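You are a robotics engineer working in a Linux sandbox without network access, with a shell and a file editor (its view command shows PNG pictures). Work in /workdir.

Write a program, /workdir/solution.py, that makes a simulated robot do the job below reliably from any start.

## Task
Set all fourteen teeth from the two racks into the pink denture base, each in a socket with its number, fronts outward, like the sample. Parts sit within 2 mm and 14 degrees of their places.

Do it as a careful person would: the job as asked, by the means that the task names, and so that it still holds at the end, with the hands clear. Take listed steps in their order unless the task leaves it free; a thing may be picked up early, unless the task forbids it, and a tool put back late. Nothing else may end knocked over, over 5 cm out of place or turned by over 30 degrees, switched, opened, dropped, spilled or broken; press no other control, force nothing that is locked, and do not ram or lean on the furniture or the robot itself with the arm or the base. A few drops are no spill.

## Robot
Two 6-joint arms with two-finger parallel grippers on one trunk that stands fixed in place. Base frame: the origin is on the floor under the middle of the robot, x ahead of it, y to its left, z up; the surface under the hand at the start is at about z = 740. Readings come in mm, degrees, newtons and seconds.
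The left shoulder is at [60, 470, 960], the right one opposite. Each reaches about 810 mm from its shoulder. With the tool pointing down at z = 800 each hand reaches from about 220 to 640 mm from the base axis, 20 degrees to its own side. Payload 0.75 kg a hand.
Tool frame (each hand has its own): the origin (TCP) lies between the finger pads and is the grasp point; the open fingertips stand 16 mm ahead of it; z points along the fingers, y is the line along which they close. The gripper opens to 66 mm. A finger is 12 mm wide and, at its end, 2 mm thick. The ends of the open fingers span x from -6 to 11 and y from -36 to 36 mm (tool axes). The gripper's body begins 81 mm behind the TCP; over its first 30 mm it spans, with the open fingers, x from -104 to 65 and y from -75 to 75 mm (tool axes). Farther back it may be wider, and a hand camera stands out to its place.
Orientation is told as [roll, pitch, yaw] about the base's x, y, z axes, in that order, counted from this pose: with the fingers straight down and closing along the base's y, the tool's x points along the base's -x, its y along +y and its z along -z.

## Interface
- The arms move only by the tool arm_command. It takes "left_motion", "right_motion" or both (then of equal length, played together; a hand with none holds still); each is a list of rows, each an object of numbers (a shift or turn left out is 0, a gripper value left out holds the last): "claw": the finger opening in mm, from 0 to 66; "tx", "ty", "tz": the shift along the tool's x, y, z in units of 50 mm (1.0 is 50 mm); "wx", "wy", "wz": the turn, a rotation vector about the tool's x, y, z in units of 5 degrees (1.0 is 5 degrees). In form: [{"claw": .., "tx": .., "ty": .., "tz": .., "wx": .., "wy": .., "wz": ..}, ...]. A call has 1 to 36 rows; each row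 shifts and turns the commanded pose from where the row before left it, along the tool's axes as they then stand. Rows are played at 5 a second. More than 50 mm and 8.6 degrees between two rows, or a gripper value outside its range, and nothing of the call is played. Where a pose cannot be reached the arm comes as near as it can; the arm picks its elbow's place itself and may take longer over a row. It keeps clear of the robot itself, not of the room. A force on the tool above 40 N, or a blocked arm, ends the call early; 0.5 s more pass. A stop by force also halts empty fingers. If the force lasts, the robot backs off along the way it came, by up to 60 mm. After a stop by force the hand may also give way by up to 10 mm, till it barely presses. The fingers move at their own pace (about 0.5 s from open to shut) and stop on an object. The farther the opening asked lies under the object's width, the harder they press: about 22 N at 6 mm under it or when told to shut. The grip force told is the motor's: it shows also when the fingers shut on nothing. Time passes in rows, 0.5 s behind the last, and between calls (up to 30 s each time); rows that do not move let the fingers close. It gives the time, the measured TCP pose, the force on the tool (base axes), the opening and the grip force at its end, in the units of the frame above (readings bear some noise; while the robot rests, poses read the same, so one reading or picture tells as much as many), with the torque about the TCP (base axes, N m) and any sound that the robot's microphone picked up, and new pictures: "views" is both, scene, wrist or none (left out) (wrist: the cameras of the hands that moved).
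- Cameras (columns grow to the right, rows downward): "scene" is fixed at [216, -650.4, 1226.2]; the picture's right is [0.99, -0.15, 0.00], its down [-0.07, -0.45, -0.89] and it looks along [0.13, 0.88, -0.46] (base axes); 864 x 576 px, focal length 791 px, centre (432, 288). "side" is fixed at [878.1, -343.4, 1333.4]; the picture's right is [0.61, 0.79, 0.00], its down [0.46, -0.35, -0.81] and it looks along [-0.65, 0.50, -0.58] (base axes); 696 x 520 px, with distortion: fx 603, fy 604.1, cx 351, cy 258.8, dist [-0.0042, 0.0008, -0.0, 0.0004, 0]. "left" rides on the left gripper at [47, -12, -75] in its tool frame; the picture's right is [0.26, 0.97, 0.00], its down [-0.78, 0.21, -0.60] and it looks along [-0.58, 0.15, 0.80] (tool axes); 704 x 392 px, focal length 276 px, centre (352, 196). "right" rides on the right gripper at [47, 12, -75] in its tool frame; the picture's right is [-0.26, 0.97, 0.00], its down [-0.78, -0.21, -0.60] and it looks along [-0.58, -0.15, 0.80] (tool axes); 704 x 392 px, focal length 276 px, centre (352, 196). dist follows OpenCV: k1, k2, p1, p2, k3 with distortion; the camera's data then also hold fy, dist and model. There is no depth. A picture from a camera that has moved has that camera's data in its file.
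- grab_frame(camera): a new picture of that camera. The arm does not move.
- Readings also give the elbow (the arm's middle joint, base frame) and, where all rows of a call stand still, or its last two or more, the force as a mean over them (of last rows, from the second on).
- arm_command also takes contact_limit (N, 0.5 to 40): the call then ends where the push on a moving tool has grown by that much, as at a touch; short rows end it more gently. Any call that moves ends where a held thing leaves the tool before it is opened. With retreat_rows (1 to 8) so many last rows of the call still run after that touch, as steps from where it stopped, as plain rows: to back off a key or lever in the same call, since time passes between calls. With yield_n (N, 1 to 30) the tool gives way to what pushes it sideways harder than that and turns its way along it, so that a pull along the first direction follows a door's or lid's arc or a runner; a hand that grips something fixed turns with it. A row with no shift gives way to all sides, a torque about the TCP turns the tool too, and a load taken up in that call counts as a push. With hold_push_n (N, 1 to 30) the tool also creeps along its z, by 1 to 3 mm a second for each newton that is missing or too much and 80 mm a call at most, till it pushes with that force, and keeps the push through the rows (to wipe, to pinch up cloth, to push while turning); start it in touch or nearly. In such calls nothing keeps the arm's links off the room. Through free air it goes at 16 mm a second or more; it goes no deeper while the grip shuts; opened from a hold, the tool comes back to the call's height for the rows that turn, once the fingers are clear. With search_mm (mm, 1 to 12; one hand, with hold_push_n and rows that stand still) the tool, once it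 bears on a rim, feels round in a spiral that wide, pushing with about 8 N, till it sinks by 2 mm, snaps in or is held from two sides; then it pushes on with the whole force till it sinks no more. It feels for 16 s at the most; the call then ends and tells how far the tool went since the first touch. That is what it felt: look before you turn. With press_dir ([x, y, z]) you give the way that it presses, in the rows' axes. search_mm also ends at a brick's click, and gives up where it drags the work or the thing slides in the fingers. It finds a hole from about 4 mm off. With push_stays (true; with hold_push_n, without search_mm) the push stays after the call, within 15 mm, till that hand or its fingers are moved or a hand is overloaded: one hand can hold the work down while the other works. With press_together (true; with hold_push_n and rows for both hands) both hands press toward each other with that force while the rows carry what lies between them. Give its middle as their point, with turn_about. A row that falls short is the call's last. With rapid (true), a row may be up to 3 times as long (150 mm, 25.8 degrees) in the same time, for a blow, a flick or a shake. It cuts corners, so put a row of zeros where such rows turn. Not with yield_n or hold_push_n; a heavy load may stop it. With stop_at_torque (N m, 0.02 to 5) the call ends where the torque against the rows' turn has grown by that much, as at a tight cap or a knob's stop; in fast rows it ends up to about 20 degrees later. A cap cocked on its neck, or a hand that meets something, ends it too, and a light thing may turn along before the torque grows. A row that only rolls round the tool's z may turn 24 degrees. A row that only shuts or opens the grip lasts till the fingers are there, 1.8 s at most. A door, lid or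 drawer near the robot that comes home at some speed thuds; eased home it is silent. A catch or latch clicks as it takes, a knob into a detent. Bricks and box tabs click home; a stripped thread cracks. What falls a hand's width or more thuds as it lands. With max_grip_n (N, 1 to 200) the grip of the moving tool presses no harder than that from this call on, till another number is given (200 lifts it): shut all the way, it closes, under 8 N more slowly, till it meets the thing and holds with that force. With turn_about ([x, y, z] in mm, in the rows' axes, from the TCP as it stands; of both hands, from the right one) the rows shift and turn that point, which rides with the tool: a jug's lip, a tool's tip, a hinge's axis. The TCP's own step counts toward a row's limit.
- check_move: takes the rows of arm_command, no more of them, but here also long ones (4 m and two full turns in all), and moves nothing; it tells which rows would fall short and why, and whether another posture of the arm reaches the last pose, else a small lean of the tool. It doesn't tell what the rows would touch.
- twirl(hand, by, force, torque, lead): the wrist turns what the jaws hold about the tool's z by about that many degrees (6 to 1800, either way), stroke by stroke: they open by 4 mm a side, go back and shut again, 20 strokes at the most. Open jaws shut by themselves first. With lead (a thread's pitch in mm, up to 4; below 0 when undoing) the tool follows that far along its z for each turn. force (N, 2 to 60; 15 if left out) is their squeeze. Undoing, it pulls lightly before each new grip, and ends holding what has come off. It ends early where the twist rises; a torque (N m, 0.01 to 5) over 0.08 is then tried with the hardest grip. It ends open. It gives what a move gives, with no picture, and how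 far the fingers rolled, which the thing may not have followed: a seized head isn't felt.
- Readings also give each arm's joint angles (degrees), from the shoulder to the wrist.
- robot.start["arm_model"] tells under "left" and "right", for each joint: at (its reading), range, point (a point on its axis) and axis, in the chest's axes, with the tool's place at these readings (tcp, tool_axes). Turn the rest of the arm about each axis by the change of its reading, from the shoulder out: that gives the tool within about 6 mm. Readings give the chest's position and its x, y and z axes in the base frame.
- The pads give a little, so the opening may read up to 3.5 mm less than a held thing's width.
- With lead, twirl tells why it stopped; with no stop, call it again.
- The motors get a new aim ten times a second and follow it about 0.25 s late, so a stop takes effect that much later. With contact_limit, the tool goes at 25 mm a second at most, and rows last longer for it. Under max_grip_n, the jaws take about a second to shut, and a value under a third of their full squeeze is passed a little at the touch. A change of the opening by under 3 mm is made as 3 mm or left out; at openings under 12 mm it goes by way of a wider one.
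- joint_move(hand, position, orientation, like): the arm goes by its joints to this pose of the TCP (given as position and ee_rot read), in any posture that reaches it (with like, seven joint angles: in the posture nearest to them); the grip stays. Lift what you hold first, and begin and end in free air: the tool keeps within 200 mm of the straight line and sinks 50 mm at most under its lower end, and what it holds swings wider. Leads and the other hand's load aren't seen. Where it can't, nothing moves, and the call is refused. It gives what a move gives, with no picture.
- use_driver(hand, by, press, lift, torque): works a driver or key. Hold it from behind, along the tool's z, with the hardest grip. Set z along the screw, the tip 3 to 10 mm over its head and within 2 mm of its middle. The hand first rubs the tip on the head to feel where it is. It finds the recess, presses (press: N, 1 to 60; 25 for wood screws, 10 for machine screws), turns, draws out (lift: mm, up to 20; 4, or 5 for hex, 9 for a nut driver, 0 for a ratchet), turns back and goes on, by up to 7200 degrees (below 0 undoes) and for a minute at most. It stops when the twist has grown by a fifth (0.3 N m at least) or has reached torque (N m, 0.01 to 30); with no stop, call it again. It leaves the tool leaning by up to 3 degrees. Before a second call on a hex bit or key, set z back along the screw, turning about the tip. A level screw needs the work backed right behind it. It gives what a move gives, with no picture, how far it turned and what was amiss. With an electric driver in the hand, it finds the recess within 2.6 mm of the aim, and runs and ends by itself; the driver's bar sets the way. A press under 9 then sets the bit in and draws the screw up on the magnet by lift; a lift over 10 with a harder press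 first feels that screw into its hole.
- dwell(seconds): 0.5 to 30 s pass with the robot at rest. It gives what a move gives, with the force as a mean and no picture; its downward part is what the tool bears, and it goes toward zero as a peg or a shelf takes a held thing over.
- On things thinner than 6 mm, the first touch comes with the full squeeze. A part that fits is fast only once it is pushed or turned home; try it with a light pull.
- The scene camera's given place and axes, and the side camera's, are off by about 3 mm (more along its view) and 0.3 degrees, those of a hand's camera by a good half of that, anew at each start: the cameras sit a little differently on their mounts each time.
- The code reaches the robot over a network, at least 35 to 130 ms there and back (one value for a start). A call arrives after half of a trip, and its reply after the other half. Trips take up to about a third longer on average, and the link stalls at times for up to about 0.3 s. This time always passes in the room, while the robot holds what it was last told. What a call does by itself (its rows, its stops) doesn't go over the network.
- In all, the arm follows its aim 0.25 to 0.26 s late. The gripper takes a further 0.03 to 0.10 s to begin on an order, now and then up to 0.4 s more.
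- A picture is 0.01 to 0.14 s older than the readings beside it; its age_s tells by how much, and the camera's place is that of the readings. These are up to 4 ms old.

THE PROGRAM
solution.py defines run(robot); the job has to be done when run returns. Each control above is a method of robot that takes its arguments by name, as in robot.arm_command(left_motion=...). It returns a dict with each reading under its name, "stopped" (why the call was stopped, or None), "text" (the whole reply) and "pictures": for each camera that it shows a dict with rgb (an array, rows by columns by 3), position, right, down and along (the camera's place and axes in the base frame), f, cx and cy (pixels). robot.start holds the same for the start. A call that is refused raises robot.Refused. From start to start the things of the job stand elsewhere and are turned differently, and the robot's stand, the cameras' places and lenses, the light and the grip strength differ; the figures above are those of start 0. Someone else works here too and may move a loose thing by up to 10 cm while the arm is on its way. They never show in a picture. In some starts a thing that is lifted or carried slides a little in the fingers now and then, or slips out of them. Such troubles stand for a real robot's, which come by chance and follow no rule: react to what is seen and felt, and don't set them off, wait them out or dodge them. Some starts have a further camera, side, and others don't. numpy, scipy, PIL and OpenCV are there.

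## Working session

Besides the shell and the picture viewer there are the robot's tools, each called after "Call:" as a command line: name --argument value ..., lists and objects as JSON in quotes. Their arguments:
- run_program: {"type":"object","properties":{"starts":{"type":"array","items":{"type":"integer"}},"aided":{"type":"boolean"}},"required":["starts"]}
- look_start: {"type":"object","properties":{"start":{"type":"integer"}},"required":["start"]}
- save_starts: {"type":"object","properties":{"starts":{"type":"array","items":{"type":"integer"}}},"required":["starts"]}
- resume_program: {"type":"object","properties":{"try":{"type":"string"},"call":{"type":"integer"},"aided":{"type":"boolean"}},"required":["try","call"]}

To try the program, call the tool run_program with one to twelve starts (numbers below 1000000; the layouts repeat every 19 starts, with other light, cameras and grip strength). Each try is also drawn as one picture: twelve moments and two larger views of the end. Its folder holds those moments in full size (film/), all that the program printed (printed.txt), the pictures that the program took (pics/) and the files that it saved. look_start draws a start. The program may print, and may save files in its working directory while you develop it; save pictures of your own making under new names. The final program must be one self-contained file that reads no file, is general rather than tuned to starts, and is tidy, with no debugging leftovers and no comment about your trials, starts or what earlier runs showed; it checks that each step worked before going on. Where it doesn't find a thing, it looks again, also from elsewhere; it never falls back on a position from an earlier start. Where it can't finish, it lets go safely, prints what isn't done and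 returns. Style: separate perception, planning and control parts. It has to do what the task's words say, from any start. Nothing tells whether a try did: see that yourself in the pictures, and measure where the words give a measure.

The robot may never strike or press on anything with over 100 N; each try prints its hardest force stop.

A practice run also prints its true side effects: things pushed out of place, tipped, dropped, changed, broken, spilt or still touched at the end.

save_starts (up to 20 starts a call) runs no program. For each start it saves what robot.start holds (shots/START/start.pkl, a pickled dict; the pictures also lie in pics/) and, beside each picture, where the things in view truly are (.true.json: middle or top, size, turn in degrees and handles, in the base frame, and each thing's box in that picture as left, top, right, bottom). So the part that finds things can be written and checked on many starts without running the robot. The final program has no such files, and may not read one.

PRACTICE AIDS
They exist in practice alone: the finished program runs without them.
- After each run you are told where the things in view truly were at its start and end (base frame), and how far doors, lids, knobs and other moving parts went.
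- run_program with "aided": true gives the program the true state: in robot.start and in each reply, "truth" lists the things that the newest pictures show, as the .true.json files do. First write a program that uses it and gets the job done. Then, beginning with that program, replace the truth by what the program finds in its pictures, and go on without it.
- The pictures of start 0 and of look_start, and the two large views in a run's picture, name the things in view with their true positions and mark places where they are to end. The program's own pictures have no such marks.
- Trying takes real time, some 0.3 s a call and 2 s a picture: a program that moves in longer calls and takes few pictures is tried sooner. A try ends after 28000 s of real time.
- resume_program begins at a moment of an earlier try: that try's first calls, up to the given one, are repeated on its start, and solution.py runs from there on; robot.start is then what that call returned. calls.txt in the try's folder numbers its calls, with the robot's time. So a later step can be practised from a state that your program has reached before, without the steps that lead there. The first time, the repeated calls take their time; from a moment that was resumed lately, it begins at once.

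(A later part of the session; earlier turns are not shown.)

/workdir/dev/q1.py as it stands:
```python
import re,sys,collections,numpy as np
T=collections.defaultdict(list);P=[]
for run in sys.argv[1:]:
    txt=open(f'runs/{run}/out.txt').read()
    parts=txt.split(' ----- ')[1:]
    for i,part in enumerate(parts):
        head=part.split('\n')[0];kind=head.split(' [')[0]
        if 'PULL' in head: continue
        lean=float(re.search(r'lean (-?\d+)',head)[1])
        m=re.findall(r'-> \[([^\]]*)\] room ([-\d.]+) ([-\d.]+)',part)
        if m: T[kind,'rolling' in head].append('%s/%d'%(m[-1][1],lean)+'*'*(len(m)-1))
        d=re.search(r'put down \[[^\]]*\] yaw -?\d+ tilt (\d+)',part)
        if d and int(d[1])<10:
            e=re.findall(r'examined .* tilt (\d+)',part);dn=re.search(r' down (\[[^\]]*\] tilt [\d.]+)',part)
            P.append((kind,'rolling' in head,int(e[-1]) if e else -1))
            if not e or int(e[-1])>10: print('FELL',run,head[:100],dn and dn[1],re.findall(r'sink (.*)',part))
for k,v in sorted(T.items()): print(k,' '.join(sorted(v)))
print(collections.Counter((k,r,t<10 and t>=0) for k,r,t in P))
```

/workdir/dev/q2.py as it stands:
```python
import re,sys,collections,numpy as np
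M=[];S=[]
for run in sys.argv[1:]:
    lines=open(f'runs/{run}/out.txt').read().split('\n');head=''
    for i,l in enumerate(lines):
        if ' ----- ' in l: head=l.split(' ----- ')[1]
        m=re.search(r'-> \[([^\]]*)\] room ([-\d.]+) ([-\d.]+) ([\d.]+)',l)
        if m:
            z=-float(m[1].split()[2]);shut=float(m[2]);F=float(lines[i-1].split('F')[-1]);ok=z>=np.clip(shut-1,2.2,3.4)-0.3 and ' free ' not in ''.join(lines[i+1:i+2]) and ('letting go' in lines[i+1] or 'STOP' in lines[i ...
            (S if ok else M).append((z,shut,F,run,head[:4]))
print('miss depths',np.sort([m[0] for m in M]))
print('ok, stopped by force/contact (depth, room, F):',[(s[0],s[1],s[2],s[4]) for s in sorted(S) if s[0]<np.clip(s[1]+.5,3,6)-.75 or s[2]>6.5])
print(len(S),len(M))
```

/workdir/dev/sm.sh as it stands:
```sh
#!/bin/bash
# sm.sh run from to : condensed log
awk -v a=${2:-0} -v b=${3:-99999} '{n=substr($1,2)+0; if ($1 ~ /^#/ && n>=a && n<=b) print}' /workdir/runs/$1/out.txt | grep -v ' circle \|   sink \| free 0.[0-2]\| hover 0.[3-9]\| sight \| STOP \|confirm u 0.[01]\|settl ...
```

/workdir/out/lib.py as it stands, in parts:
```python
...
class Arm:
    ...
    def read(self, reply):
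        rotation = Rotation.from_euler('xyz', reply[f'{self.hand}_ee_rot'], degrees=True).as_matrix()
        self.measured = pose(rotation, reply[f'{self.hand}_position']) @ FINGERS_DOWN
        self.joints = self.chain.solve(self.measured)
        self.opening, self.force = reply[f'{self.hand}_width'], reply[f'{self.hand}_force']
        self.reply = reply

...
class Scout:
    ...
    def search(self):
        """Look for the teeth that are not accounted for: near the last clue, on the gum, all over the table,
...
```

```bash
cd /workdir; for s in 29 30 32 35 36 37; do echo == $s; grep -h released runs/021_start$s/out.txt | awk '{printf "%s>%s(%s) ", $5,$7,$9} END {print ""}'; grep -E 'TROUBLE|UNSEAT|STRAY|search|STOP|base again' runs/021_start$s/out.txt | cut -c1-150 | head -12; done; python3 dev/q1.py $(cd runs; ls -d 021_*); python3 dev/q2.py $(cd runs; ls -d 021_*); python3 dev/p2.py $(cd runs; ls -d 021_*)
```

```text
== 29
5.7>5.7(9.0) 7.2>7.3(9.0) 5.5>5.5(9.0) 4.0>5.4(9.0) 5.4>5.0(9.0) 3.9>2.8(9.0) 5.9>6.1(9.0) 5.2>5.3(9.0) 6.0>6.2(9.0) 6.5>6.5(9.0) 5.5>5.7(9.0) 5.9>5.8(9.0) 5.6>5.5(9.0) 6.1>5.9(9.0) 
== 30
6.5>6.2(9.0) 5.7>5.6(9.0) 5.9>5.9(9.0) 5.4>5.3(9.0) 4.6>4.6(9.0) 5.6>5.4(9.0) 6.2>6.1(9.0) 5.5>5.3(9.0) 5.8>5.5(9.0) 5.4>5.2(9.0) 4.8>5.2(9.0) 4.9>5.2(9.0) 5.6>5.5(9.0) 5.1>5.2(9.0) 
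#89 t296 search [481.4 20.4 804.5] ['molar']
#392 t887 TROUBLE the fingers could not be brought round the molar
== 32
6.4>6.4(9.0) 6.0>5.7(9.0) 5.4>5.2(9.0) 6.2>6.1(9.0) 5.2>5.0(9.0) 5.2>5.0(9.0) 5.8>5.5(9.0) 5.8>5.3(9.0) 5.5>5.4(9.0) 5.5>5.4(9.0) 6.4>6.1(9.0) 6.5>6.4(9.0) 7.0>6.9(9.0) 5.2>6.0(9.0) 
== 35
5.2>5.1(9.0) 3.8>3.4(9.0) 5.6>6.0(9.0) 5.8>5.9(9.0) 4.5>4.2(9.0) 5.1>4.6(9.0) 5.5>5.2(9.0) 5.5>5.4(9.0) 5.7>6.4(9.0) 4.9>4.6(9.0) 6.3>6.1(9.0) 5.7>5.6(9.0) 5.7>5.7(9.0) 5.3>5.2(9.0) 
== 36
4.4>4.8(9.0) 5.6>6.4(9.0) 5.5>5.5(9.0) 4.4>4.3(9.0) 5.4>5.8(9.0) 3.8>3.6(9.0) 5.4>5.3(9.0) 2.9>2.5(9.0) 5.5>5.2(9.0) 6.0>6.3(9.0) 4.9>4.9(9.0) 6.3>6.8(9.0) 4.3>4.1(9.0) 3.8>3.9(9.0) 
== 37
5.1>6.0(9.0) 3.6>3.8(9.0) 4.0>2.8(9.0) 5.7>5.9(9.0) 5.6>5.6(9.0) 5.1>4.8(9.0) 3.7>3.6(9.0) 3.6>3.8(9.0) 5.3>5.1(9.0) 4.5>4.8(9.0) 5.6>5.5(9.0) 4.2>4.1(9.0) 5.5>5.3(9.0) 5.2>5.0(9.0) 
('canine', False) 9.6/15 9.9/8
('canine', True) 2.2/34 3.2/34 5.1/8 6.7/22 6.9/15 7.4/28 7.8/8 8.1/8 8.4/8 8.7/8 9.2/34
('central incisor', False) 10.5/15 9.7/22
('central incisor', True) 4.8/39 6.3/22 6.6/28 6.8/28 6.9/8 7.1/8 7.6/8 7.9/15 8.2/8 8.3/8
('lateral incisor', False) 10.3/15 9.9/15
('lateral incisor', True) 4.1/22 6.6/8 6.8/15 7.1/15 7.4/15 7.4/8 7.5/8 7.7/28 7.7/8 8.5/8
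('molar', False) 10.0/8 10.1/8 10.2/8 10.6/8 10.8/8 3.1/15* 6.7/22 6.7/34 7.1/39 7.2/8* 7.4/8 7.5/22 7.9/34 8.1/15 8.3/39 8.4/39 8.6/28 8.9/22 8.9/22 8.9/39 8.9/8 9.0/22 9.1/22 9.4/8
('premolar', False) 10.0/8 10.2/8 3.9/28 4.6/28 5.4/22 5.7/8 5.9/34 5.9/8 6.0/22*** 6.0/34 6.4/8 7.1/22 7.5/39 8.3/34 8.8/22 8.9/28* 9.0/8 9.3/15 9.4/8 9.4/8 9.5/15 9.7/15 9.7/8 9.8/15 9.9/8
Counter({('premolar', False, True): 3, ('canine', False, True): 3, ('central incisor', True, True): 2, ('molar', False, True): 1, ('lateral incisor', False, True): 1, ('central incisor', False, True): 1, ('lateral incisor', True, True): 1, ('canine', True, True): 1})
miss depths [-0.7 -0.4  0.6  1.3  1.3  2.2  2.5  2.8]
ok, stopped by force/contact (depth, room, F): [(3.9, 8.1, 5.9, 'mola'), (4.3, 7.1, 5.7, 'mola'), (4.4, 8.9, 5.5, 'mola'), (4.5, 5.1, 7.2, 'cani'), (4.6, 6.3, 4.7, 'cent'), (4.8, 6.7, 4.8, 'cani'), (5.0, 5.4, 4.5, 'prem'), (5.3, 6.0, 6.7, 'prem'), (5.3, 7.8, 7.0, 'cani'), (5.5, 6.6, 6.7, 'cent'), (5.7, 6.9, 6.8, 'cent'), (6.0, 7.4, 9.4, 'late')]
84 8
('canine', False) 5 dw -0.38 shrink>0.15: 0 tilt1 1.4/1.6 tilt2 0.0/1.0 lost 0 tried 2 multi 0 gone 0
('canine', True) 11 dw -0.12 shrink>0.15: 5 tilt1 1.3/3.3 tilt2 0.8/1.8 lost 0 tried 11 multi 0 gone 0
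('central incisor', False) 3 dw -0.27 shrink>0.15: 0 tilt1 1.7/3.5 tilt2 0.9/1.1 lost 0 tried 2 multi 0 gone 0
('central incisor', True) 12 dw 0.40 shrink>0.15: 0 tilt1 1.5/3.2 tilt2 0.9/1.5 lost 0 tried 10 multi 0 gone 0
('lateral incisor', False) 3 dw -0.37 shrink>0.15: 0 tilt1 0.7/1.4 tilt2 0.0/0.0 lost 0 tried 2 multi 0 gone 0
('lateral incisor', True) 11 dw -0.00 shrink>0.15: 0 tilt1 1.0/1.4 tilt2 0.6/0.8 lost 0 tried 10 multi 0 gone 0
('molar', False) 24 dw -0.17 shrink>0.15: 0 tilt1 1.5/2.5 tilt2 1.4/2.2 lost 0 tried 24 multi 2 gone 0
('premolar', False) 27 dw -0.12 shrink>0.15: 2 tilt1 0.9/2.2 tilt2 0.8/1.4 lost 0 tried 25 multi 2 gone 0
```

```bash
cd /workdir; python3 - <<'E'
import re,glob
for f in sorted(glob.glob('runs/021_*/out.txt')):
    txt=open(f).read();seq=[]
    for part in txt.split(' ----- ')[1:]:
        head=part.split('\n')[0];m=re.findall(r'room ([-\d.]+) ([-\d.]+)',part);so=re.search(r'for (\d) (\w)\w+ (\w)\w+ lean (-?\d+) skew (\d+)',head)
        seq.append('%s%s:%s%s%s/%s'%(so[1],so[2].upper(),so[3],so[4],'~'+so[5] if so[5]!='0' else '',m[-1][0]+'*'*(len(m)-1) if m else 'down' if 'put down' in part else 'X'))
    print(f[5:16],' '.join(seq))
E
W=170 dev/sm.sh 021_start30 50 125 | head -50
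```

```text
021_start29 7R:r39/8.4 7L:l22/9.0 5R:l15/9.3 6R:r15/8.1 3R:r8/9.9 2R:r15~15/7.4 4R:r39/7.5 1R:l8/7.1 1L:l8/8.3 2L:l8/7.5 3L:l8/8.4 4L:r15/9.5 5L:l8/9.9 6L:l8/10.1
021_start30 5R:r28~30/8.9* 4R:l22/6.0*** 7R:r28/8.6 6R:l39/8.3 4R:l22/7.1 3R:l15/6.9 2R:l15/7.1 7L:l22/X 5L:l15/9.7 6L:l22/9.1 7L:l93~6/down 7L:l41~1/down 7L:l22/6.7 2L:l15/9.9 1L:r39~30/down 3L:l22~15/6.7 4L:r28/4.6 1L:l28/6.8 1R:r39/4.8
021_start32 6R:r34/7.9 1R:l22/9.7 2R:r28/down 1L:l8/7.6 2L:l8/7.4 3L:l8/7.8 2R:l8/7.7 3R:r8/down 3R:l8/8.7 7R:l15/3.1* 7L:l8/10.0 4L:l8/6.4 5L:l8/9.7 6L:l8/9.4 4R:l8/5.7 5R:l34/6.0
021_start35 5R:r22/8.8 7R:r22/8.9 4R:r8/down 6R:l22/7.5 4R:l8/9.4 3R:r22~15/down 3R:l8/5.1 2R:l8/6.6 1R:l8/8.2 1L:l8/6.9 2L:l8/8.5 3L:l34/9.2 7L:l8/10.8 4L:l8/10.2 5L:l8/9.0 6L:l8/7.4
021_start36 7L:l39~15/7.1 5L:l34/8.3 6L:l39/8.9 6R:l22/8.9 7R:l34/6.7 2R:l15/10.3 1R:r0/down 1R:l28/6.6 1L:r44~15/down 1L:l22/6.3 2L:r8~15/down 2L:l28/7.7 3L:r8/down 3L:l28/7.4 4L:l34/5.9 4R:l15/9.8 3R:l34~15/2.2 3R:l34~15/3.2 5R:l39/down 5R:l28~15/3.9
021_start37 3R:r15/9.6 1R:r15/10.5 2R:l22/4.1 1L:l15/7.9 2L:r15/6.8 3L:l8/8.1 4L:l22/5.4 5L:r8/9.4 4R:l8/5.9 5R:l8/10.0 7R:l8/10.2 6R:l8/7.2* 7L:r8/10.6 6L:r8/8.9
#52 examined lateral [541.7 243.0 748.5] yaw -2 tilt 0 3 u 0.08 lead 2.09 dz -0.7 | lateral d[2.3 -6.0 -0.5] yaw -3 tilt 0
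#55 examined canine [562.5 122.4 749.0] yaw 142 tilt 0 3 u 0.08 lead 1.71 dz -0.6 | canine d[0.5 -4.4 0.0] yaw 140 tilt 0
#59 examined central [563.6 -5.7 749.3] yaw -173 tilt 0 3 u 0.08 lead 2.12 dz -0.4 | central d[0.4 -4.3 -0.3] yaw -174 tilt 0
#64 examined premolar [558.8 -63.9 748.0] yaw 168 tilt 0 3 u 0.05 lead 3.70 dz -1.0 | premola d[0.2 -4.1 -0.0] yaw 168 tilt 0
#67 examined premolar [518.8 -82.6 747.5] yaw 37 tilt 0 3 u 0.05 lead 3.62 dz -1.3 | premola d[0.2 -3.4 0.5] yaw 36 tilt 0
#70 examined central [428.1 -58.7 748.3] yaw -72 tilt 0 3 u 0.06 lead 2.32 dz -1.8 | central d[0.9 -3.3 0.7] yaw -71 tilt 0
#73 examined molar [425.0 -115.4 747.3] yaw 137 tilt 0 3 u 0.06 lead 2.02 dz -1.5 | molar d[1.0 -2.6 0.7] yaw 138 tilt 0
#76 examined lateral [383.0 -52.2 747.6] yaw -94 tilt 0 3 u 0.04 lead 3.81 dz -1.8 | lateral d[1.0 -2.8 0.4] yaw -95 tilt 0
#79 examined premolar [388.1 4.6 747.2] yaw 130 tilt 0 3 u 0.07 lead 2.93 dz -1.3 | premola d[0.9 -3.6 0.8] yaw -49 tilt 0
#84 nothing at [368.8 35.7 750.2]
#89 examined molar [509.0 -130.6 747.6] yaw 55 tilt 0 3 u 0.06 lead 1.89 dz -1.2 | molar d[-0.0 -4.4 0.4] yaw 53 tilt 0
#89 base [481.4 20.4 804.5] -98.89333246377848 missing ['molar']
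#89 search [481.4 20.4 804.5] ['molar']
#98 examined molar [329.5 106.8 745.0] yaw -88 tilt 80 3 u 0.18 lead 1.15 dz -6.4 | molar d[1.5 -3.8 -0.0] yaw -90 tilt 79
#99 examined molar [329.2 106.2 744.9] yaw -82 tilt 82 4 u 0.24 lead 1.07 dz -5.9 | molar d[1.8 -3.2 0.1] yaw -90 tilt 79
#100 examined molar [329.1 106.3 745.2] yaw -82 tilt 82 5 u 0.24 lead 1.03 dz -6.0 | molar d[1.9 -3.3 -0.2] yaw -90 tilt 79
#101 examined molar [328.9 106.4 745.1] yaw -83 tilt 81 6 u 0.24 lead 1.03 dz -5.9 | molar d[2.1 -3.4 -0.1] yaw -90 tilt 79
#101 ----- premolar [558.3 -64.0 747.8] for 5 right right lean 28 skew 30  w 8.1
#110 gripped 6.5 6.9 6.9
#111 in hand u 0.06 [-0.1 -0.2 0.2 2.0 0.2 0.4] tip [-0.1 -0.4 0.1] w 6.5 tilt 1 | premola d[0.4 -4.2 -0.0] yaw 168 tilt 1
#112 in hand u 0.07 [-0.1 -0.1 0.0 0.3 -0.1 0.8] tip [-0.1 -0.0 0.0] w 6.5 tilt 27 | premola d[0.6 -4.1 0.8] yaw 132 tilt 27
#121 sunk [0.6 0.7 4.2] -> [0.2 -0.5 -2.2] room 8.8 8.8 6.5 aim [0.0 0.0 0.0]
#123 in hand u 0.07 [-0.0 -0.1 0.0 0.7 -0.8 1.1] tip [-0.2 0.0 0.1] w 6.5 tilt 26 | premola d[0.9 -3.5 0.7] yaw 132 tilt 25
```

```bash
cd /workdir; W=190 dev/sm.sh 021_start30 123 215 | grep -v 'confirm\|slid'; echo; W=190 dev/sm.sh 021_start30 250 345 | grep -E -- '-----|inspected|seats|sunk' 
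```

```text
#123 in hand u 0.07 [-0.0 -0.1 0.0 0.7 -0.8 1.1] tip [-0.2 0.0 0.1] w 6.5 tilt 26 | premola d[0.9 -3.5 0.7] yaw 132 tilt 25
#134 sunk [2.0 0.5 4.1] -> [0.4 -0.4 -6.5] room 8.9 8.9 6.5 aim [1.2 -0.1 -1.1]
#134 letting go [0.4 -0.4 -6.5]
#137 released depth 6.5 -> 6.2 by 9.0 w 15.5 of 15.5
#142 seats 2 5 right 2 []
#142 inspected | premola d[0.9 -4.2 -0.1] yaw 151 tilt 0
#142 ----- premolar [523.7 213.8 747.8] for 4 right left lean 22 skew 0  w 8.2
#150 settled [-0.2 -0.1 -0.1]
#152 gripped 6.9 7.0 7.0
#153 in hand u 0.08 [-0.0 0.0 0.0 -0.5 -0.8 -1.0] tip [-0.2 0.0 0.0] w 6.9 tilt 1 | premola d[3.0 -4.5 -0.2] yaw -98 tilt 0
#154 in hand u 0.10 [-1.7 0.3 -0.4 1.1 -0.1 11.8] tip [-1.5 1.4 -1.1] w 6.7 tilt 6 | premola d[1.9 -5.2 -0.8] yaw 121 tilt 8
#174 sunk [1.0 -1.7 5.9] -> [1.1 -2.0 0.4] room 5.8 5.7 6.7 aim [0.0 0.0 0.0]
#176 in hand u 0.08 [-0.3 0.1 -0.2 3.8 2.4 3.2] tip [0.2 -0.2 -0.3] w 6.5 tilt 9 | premola d[2.2 -4.0 -1.1] yaw 126 tilt 8
#183 sunk [0.3 -0.5 5.9] -> [-0.9 0.6 -1.3] room 5.4 5.3 6.5 aim [-0.6 0.5 0.7]
#185 in hand u 0.09 [-0.0 0.1 -0.1 3.4 -3.5 1.9] tip [-0.7 -0.2 -0.0] w 6.5 tilt 6 | premola d[1.8 -5.1 -1.5] yaw 135 tilt 6
#193 sunk [0.9 -0.4 5.5] -> [0.2 -0.1 0.7] room 5.7 5.6 6.5 aim [0.4 0.3 0.2]
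#195 in hand u 0.08 [-0.0 0.2 0.2 2.5 -1.2 2.0] tip [-0.3 -0.1 0.2] w 6.5 tilt 6 | premola d[2.3 -4.7 -1.4] yaw 137 tilt 7
#206 sunk [-0.5 -1.0 5.8] -> [-1.2 0.2 -2.8] room 6.0 5.9 6.5 aim [-1.1 -0.4 0.4]
#207 put down [386.0 92.0 740.0] yaw -165 tilt 0
#211 down [387.2 96.1 741.3] tilt 0.4

#277 sunk [0.8 -0.8 5.7] -> [0.0 0.4 -5.8] room 8.3 8.3 8.6 aim [0.0 0.0 0.0]
#283 seats 2 6 right 1 []
#284 seats 3 6 right 2 []
#284 inspected | molar d[1.3 -5.2 -0.1] yaw 160 tilt 0
#284 ----- premolar [385.4 93.3 747.6] for 4 right left lean 22 skew 0  w 8.2
#305 sunk [0.5 -0.6 3.8] -> [-0.3 0.6 -5.4] room 7.1 7.1 6.9 aim [0.0 0.0 0.0]
#311 seats 2 4 right 1 []
#312 seats 3 4 right 2 []
#312 inspected | premola d[1.3 -4.2 -0.1] yaw 144 tilt 0
#312 ----- canine [400.6 188.4 748.8] for 3 right left lean 15 skew 0 rolling w 6.9
#333 sunk [0.7 -0.7 4.8] -> [-0.3 0.9 -5.6] room 6.9 6.9 5.2 aim [0.0 0.0 0.0]
#339 seats 2 3 right 1 []
#340 seats 3 3 right 2 []
#340 inspected | canine d[2.0 -4.4 0.9] yaw -48 tilt 0
#340 ----- lateral [382.4 -52.3 748.1] for 2 right left lean 15 skew 0 rolling w 5.9
```

```bash
cd /workdir; n=$(grep -E -- '----- canine.*3 right' runs/021_start36/out.txt | head -1 | sed -E 's/#([0-9]+).*/\1/'); W=190 dev/sm.sh 021_start36 $n 670 | grep -v 'confirm\|slid'; echo; n=$(grep -E -- '----- molar.*7 right' runs/021_start32/out.txt | head -1 | sed -E 's/#([0-9]+).*/\1/'); W=190 dev/sm.sh 021_start32 $n $((n+45)) | grep -v 'confirm\|slid'
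```

```text
#551 seats 2 4 right 2 []
#551 inspected | premola d[1.7 0.5 -0.1] yaw 68 tilt 0
#551 ----- canine [559.2 297.2 748.8] for 3 right left lean 34 skew 15 rolling w 6.9
#558 settled [-0.4 0.4 0.1]
#560 gripped 5.6 5.7 5.7
#561 in hand u 0.07 [0.6 0.2 0.5 0.8 3.2 -2.0] tip [0.9 -0.2 0.3] w 5.6 tilt 3 | canine d[0.1 1.1 0.9] yaw -60 tilt 3
#562 in hand u 0.09 [0.1 0.2 0.3 -0.3 -1.3 -1.2] tip [-0.3 -0.0 0.5] w 5.6 tilt 41 | canine d[0.6 2.7 0.5] yaw -130 tilt 39
#572 sunk [0.6 -0.3 2.9] -> [0.0 0.2 -1.3] room 2.2 2.2 5.6 aim [0.0 0.0 0.0]
#573 put down [442.0 42.0 740.0] yaw -120 tilt 0
#579 down [439.2 45.4 739.0] tilt 1.0
#584 examined canine [440.2 45.8 748.7] yaw -108 tilt 0 3 u 0.12 lead 1.45 dz -1.5 | canine d[1.8 0.2 0.3] yaw -117 tilt 0
#586 seats 2 3 right -1.5 [('2 right', '0.69')]
#586 inspected | premola d[2.1 0.2 -0.1] yaw 68 tilt 0
#586 ----- canine [440.2 45.8 748.7] for 3 right left lean 34 skew 15 rolling w 6.9
#592 settled [-0.1 -0.2 0.5]
#594 gripped 5.9 5.7 5.7
#595 in hand u 0.09 [0.0 0.0 0.0 0.0 1.8 0.0] tip [0.3 0.0 -0.3] w 5.9 tilt 2 | canine d[2.7 1.3 -0.1] yaw -116 tilt 1
#596 in hand u 0.10 [0.0 0.2 0.4 0.1 -1.8 -0.9] tip [-0.4 -0.0 0.6] w 5.9 tilt 41 | canine d[1.0 1.5 -0.1] yaw -131 tilt 40
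#606 sunk [1.0 -0.4 3.5] -> [0.2 0.7 -4.5] room 3.2 3.2 5.9 aim [0.0 0.0 0.0]
#606 letting go [0.2 0.7 -4.5]
#609 released depth 4.3 -> 4.1 by 9.0 w 14.9 of 14.9
#612 seats 2 3 right 1 []
#613 seats 3 3 right 1 []
#614 seats 4 3 right 2 [('6 left', '0.65'), ('4 left', '0.25')]
#614 inspected | canine d[1.5 1.5 0.9] yaw -124 tilt 0
#614 ----- premolar [705.7 200.5 747.8] for 5 right left lean 39 skew 0  w 5.9
#621 settled [-0.5 0.1 -0.2]
#623 gripped 4.6 4.7 4.7
#624 in hand u 0.09 [0.2 0.2 -0.3 1.3 1.4 -0.4] tip [0.5 -0.0 -0.4] w 4.6 tilt 2 | premola d[-0.7 0.9 -0.4] yaw 82 tilt 2
#624 put down [428.0 272.0 740.0] yaw 0 tilt 0
#628 down [424.4 271.7 739.5] tilt 0.8
#633 examined premolar [425.8 275.8 747.9] yaw 4 tilt 0 3 u 0.10 lead 2.29 dz -0.7 | premola d[3.2 -0.8 0.1] yaw 1 tilt 0
#633 ----- premolar [425.8 275.8 747.9] for 5 right left lean 28 skew 15  w 8.3
#637 settled [-0.1 0.4 0.5]
#639 gripped 6.9 7.0 7.1
#640 in hand u 0.07 [-0.1 0.1 0.4 -0.4 -0.5 1.8] tip [-0.4 0.5 0.4] w 6.9 tilt 2 | premola d[3.4 0.1 0.2] yaw 2 tilt 2
#641 in hand u 0.08 [-0.0 0.0 0.2 0.8 0.6 1.2] tip [-0.0 0.1 0.1] w 6.9 tilt 43 | premola d[1.0 0.9 0.9] yaw 30 tilt 43
#658 sunk [0.4 -0.2 3.2] -> [-0.3 0.2 -3.7] room 3.9 3.9 6.9 aim [0.0 0.0 0.0]
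#658 letting go [-0.3 0.2 -3.7]
#661 released depth 3.8 -> 3.9 by 9.0 w 15.8 of 15.9
#666 seats 4 5 right 3 [('5 left', '0.65'), ('6 left', '0.62'), ('4 left', '0.22')]
#666 inspected | premola d[2.7 0.4 -0.1] yaw 76 tilt 0

#332 seats 2 3 right 2 []
#332 inspected | lateral d[-0.2 4.7 -0.1] yaw -55 tilt 0
#332 ----- molar [371.2 -57.2 747.7] for 7 right left lean 15 skew 0  w 9.8
#335 settled [0.2 -0.5 -0.1]
#337 gripped 8.5 8.6 8.6
#338 in hand u 0.15 [0.1 0.3 -0.4 -3.1 0.8 -0.7] tip [0.4 0.7 -0.4] w 8.5 tilt 2 | molar d[5.4 0.3 -0.2] yaw 143 tilt 0
#339 in hand u 0.05 [0.1 -0.1 0.3 0.5 -0.5 -1.5] tip [-0.1 -0.4 0.3] w 8.5 tilt 15 | molar d[5.5 -1.0 0.5] yaw -172 tilt 15
#353 sunk [1.2 -0.9 6.2] -> [0.0 0.6 -2.5] room 9.0 9.0 8.7 aim [0.0 0.0 0.0]
#355 in hand u 0.06 [-1.1 -0.1 0.2 -1.8 0.9 10.8] tip [-1.1 1.7 -0.5] w 8.7 tilt 18 | molar d[4.6 -1.1 0.4] yaw 179 tilt 17
#365 sunk [1.9 -1.1 3.7] -> [0.2 0.6 -4.7] room 3.1 3.1 8.6 aim [1.0 -0.2 -1.2]
#365 letting go [0.2 0.6 -4.7]
#368 released depth 5.8 -> 5.3 by 9.0 w 17.6 of 17.6
#371 seats 2 7 right 2 []
#371 inspected | molar d[-4.8 0.7 -0.1] yaw 174 tilt 0
#371 ----- molar [334.7 165.8 747.7] for 7 left left lean 8 skew 0  w 9.0
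```

```bash
cd /workdir; for d in runs/021_*; do echo $d $(stat -c '%y' $d/log00.pkl $d/out.txt $d/solution.py | cut -c12-19); done; free -m | head -2; du -sh runs/021_start29; cat src/f_seat.py
```

```text
runs/021_start29 00:29:38 00:40:46 00:21:08
runs/021_start30 00:27:29 00:52:36 00:21:08
runs/021_start32 00:28:47 00:43:44 00:21:22
runs/021_start35 00:29:13 00:44:28 00:21:08
runs/021_start36 00:29:31 00:47:38 00:21:08
runs/021_start37 00:28:50 00:41:27 00:21:22
               total        used        free      shared  buff/cache   available
Mem:            3984         313        3735          13         119        3670
128M	runs/021_start29
# ======================================================================================
# Perception: the teeth in the base
# ======================================================================================

NO_CROWN = 0.15     # a socket is empty if less than this share of its crown's place looks like ivory


def crowns_in(sockets, base=np.eye(4)):
    return [(SEATED_SHAPES[socket.kind], base @ socket.seat) for socket in sockets]


def crown_share(views, socket, filled):
    """How much ivory most of some views, in the base's frame, show where a socket's crown would be."""
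    shares, others = [], crowns_in(other for other in filled if other is not socket)
    for view in views:
        core = morphed(cv2.MORPH_ERODE, silhouettes(view, crowns_in([socket])), 2) > grown(silhouettes(view, others), 1)
        core &= ~view.finger_mask
        red, green, _ = view.colour[core].T + 0.04
        if core.sum() >= 15:
            shares.append(np.mean(view.yellowness[core] - 0.2 * np.log(red / green) > 0.035))
    return sorted(shares)[len(shares) // 3] if shares else np.nan


def hole_shows(view, socket):
    """Whether a view, in the base's frame, shows the dark red inside of a socket, which a seated tooth would hide."""
    across, along = np.mgrid[0.14:0.87:0.09, 0.14:0.87:0.09].reshape(2, -1, 1)
    front, back = (socket.rim[left] + across * (socket.rim[right] - socket.rim[left]) for left, right in ((0, 1), (3, 2)))
    mouth, crown = front + along * (back - front), carry(socket.seat, CROWN + np.mgrid[-1:2, -1:2, -2:3].reshape(3, -1).T)
    red, green = (sample(view.colour[..., channel], view.project(mouth)) for channel in (0, 1))
    darkest = np.argsort(green)[:len(green) // 4]
    paleness = (green[darkest].mean() + 0.02) / (red[darkest].mean() + 0.02)
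    ivory = np.median(sample(view.colour[..., 1], view.project(crown)))
    return view.shows(mouth).all() and np.percentile(green, 20) * paleness ** 2 < 0.04 * ivory


def is_vacant(views, socket, filled, votes):
    """Whether some views, in the base's frame, miss a socket's crown, or a number of them see into it."""
    return crown_share(views, socket, filled) < NO_CROWN or sum(hole_shows(view, socket) for view in views) >= votes


def overhang(view, socket, filled):
    """How many square millimetres of the gum round a socket's crown a view, in the base's frame, shows covered by ivory."""
    scale = view.scale_at(carry(socket.seat, CROWN))
    ring = grown(silhouettes(view, crowns_in([socket])), round(4 * scale)) > grown(silhouettes(view, crowns_in(filled)), round(scale))
    return np.sum(ring & ivory_on_gum(view)) / scale ** 2


def crown_rise(view, socket, filled):
    """How far above its place a view, in the base's frame, shows the top of a crown; None if it cannot tell."""
    shape, teeth = SHAPES[socket.kind], seated_teeth(filled)
    spots, faces, rays = crown_outline(shape, socket.seat, view.camera[:3, 3], 12, 0.15)
    top = ((faces * unit(UP - rays * rays[:, 2:])).sum(1) > 0.6) & (rays[:, 2] > -0.9)
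    top &= view.shows(spots) & view.shows(spots + 3 * UP)
    top[top] = ~(blocked(teeth, (spots + faces)[top], rays[top]) | blocked(teeth, (spots + faces)[top], -rays[top]))
    if top.sum() < 4:
        return None
    rises = np.arange(-3.5, 6.1, 0.25)
    pixels = view.project(spots[top][:, None] + rises[:, None] * UP)
    red, green, blue = (np.log(sample(layer, pixels) + 0.05).mean(0) for layer in np.moveaxis(view.colour, -1, 0))
    profile = np.stack([green / 4, green - blue, (red - green) / 2], -1)
    return rises[length(ndimage.gaussian_filter1d(profile, 2, axis=0, order=1, mode='nearest')).argmax()]


def seat_votes(views, socket, filled):
    """How much some views, in the base's frame, speak for a crown being right down in its socket."""
    rises = [crown_rise(view, socket, filled) for view in views]
    return (sum(1 if -1 <= rise <= 2.5 else -1.5 for rise in rises if rise is not None)
            - 9 * any(overhang(view, socket, filled) > 6 for view in views))


def unseated_tooth(views, socket, filled):
    """The match of a socket's tooth if some views, in the base's frame, clearly show it out of its seat."""
    others = Surroundings(crowns_in(other for other in filled if other is not socket), np.eye(4))
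    patches = Patches(views, hull(shift(0, 0, 4) @ socket.seat, 5), others, slack=1.5)
    seated = Match(SHAPES[socket.kind], shift(0, 0, 0.5) @ socket.seat, shift(*CROWN), (0.5, 0.5, 0.6, 3, 3, 3))
    rivals = [replace(seated, expected=shift(0, 0, rise) @ socket.seat, spread=(1.5, 1.5, 1.5, 12, 12, 20)) for rise in (3.5, 6.5)]
    rivals += [lying(seated.shape, socket.frame[:3, 3] + 3 * UP, direction, roll, 90) for direction in range(0, 360, 30) for roll in (0, 90)]
    best = patches.contest([seated, *(replace(rival, handicap=1.25) for rival in rivals)], 0)[0]
    note('seat fit', socket.name, carry(best.frame, CROWN) - carry(socket.seat, CROWN), 'tilt %.0f u %.2f' % (tilt_of(best.frame), patches.unexplained(best)))  #DEV
    return best if not socket.holds(best.frame) and patches.unexplained(best) < 0.4 else None


def stray_spots(view, filled, on_plate):
    """The pixels at the middles of ivory things on the base, other than its seated teeth; the view is in its frame.

    The plate round the gum is nearly the colour of a tooth, so spots on it mean little.
    """
    ring = carry(turn('z', np.arange(0, 360, 5)), (BASE_RADIUS - 5, 0, -PALATE_DEPTH))
    rounds = (GUM_LINE[:, None] + carry(turn('z', np.arange(0, 360, 45)), (GUM_WIDTH / 2 - 1.5, 0, -1))).reshape(-1, 3)
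    outline = np.vstack([ring, ring + 14 * UP] if on_plate else [rounds, rounds - 7 * UP])
    within = np.zeros(view.rgb.shape[:2], np.uint8)
    cv2.fillConvexPoly(within, cv2.convexHull(view.project(outline).astype(np.int32)), 1)
    if not on_plate:
        within &= closed(view.pink, round(7 * view.scale_at(np.zeros(3))))
    plate = np.median(sample(view.yellowness, view.project(ring[view.shows(ring)])))
    red, green, _ = np.moveaxis(cv2.GaussianBlur(view.colour, (0, 0), 0.8), -1, 0)
    ivory = (view.yellowness > max(plate, 0.06) + 0.03) & (green > 0.17) & (red < 1.25 * green) & ~view.finger_mask
    ivory &= within > grown(silhouettes(view, crowns_in(filled)), 2)
    return blobs(opened(ivory, 2), 12 * view.scale_at(np.zeros(3)) ** 2)[0]


def find_strays(views, filled, on_plate=False):
    """Where some views, in the base's frame, show teeth on the base that are not seated."""
    sightings, places = [(view, stray_spots(view, filled, on_plate)) for view in views], []
    for view, pixels in sightings:
        for guess in view.on_level(pixels, 0):
            place, _ = locate_spot(sightings, guess)
            if place is not None and abs(place[2]) < 16 and all(length(place - other) > 8 for other in places):
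                places.append(place)
    return places
```

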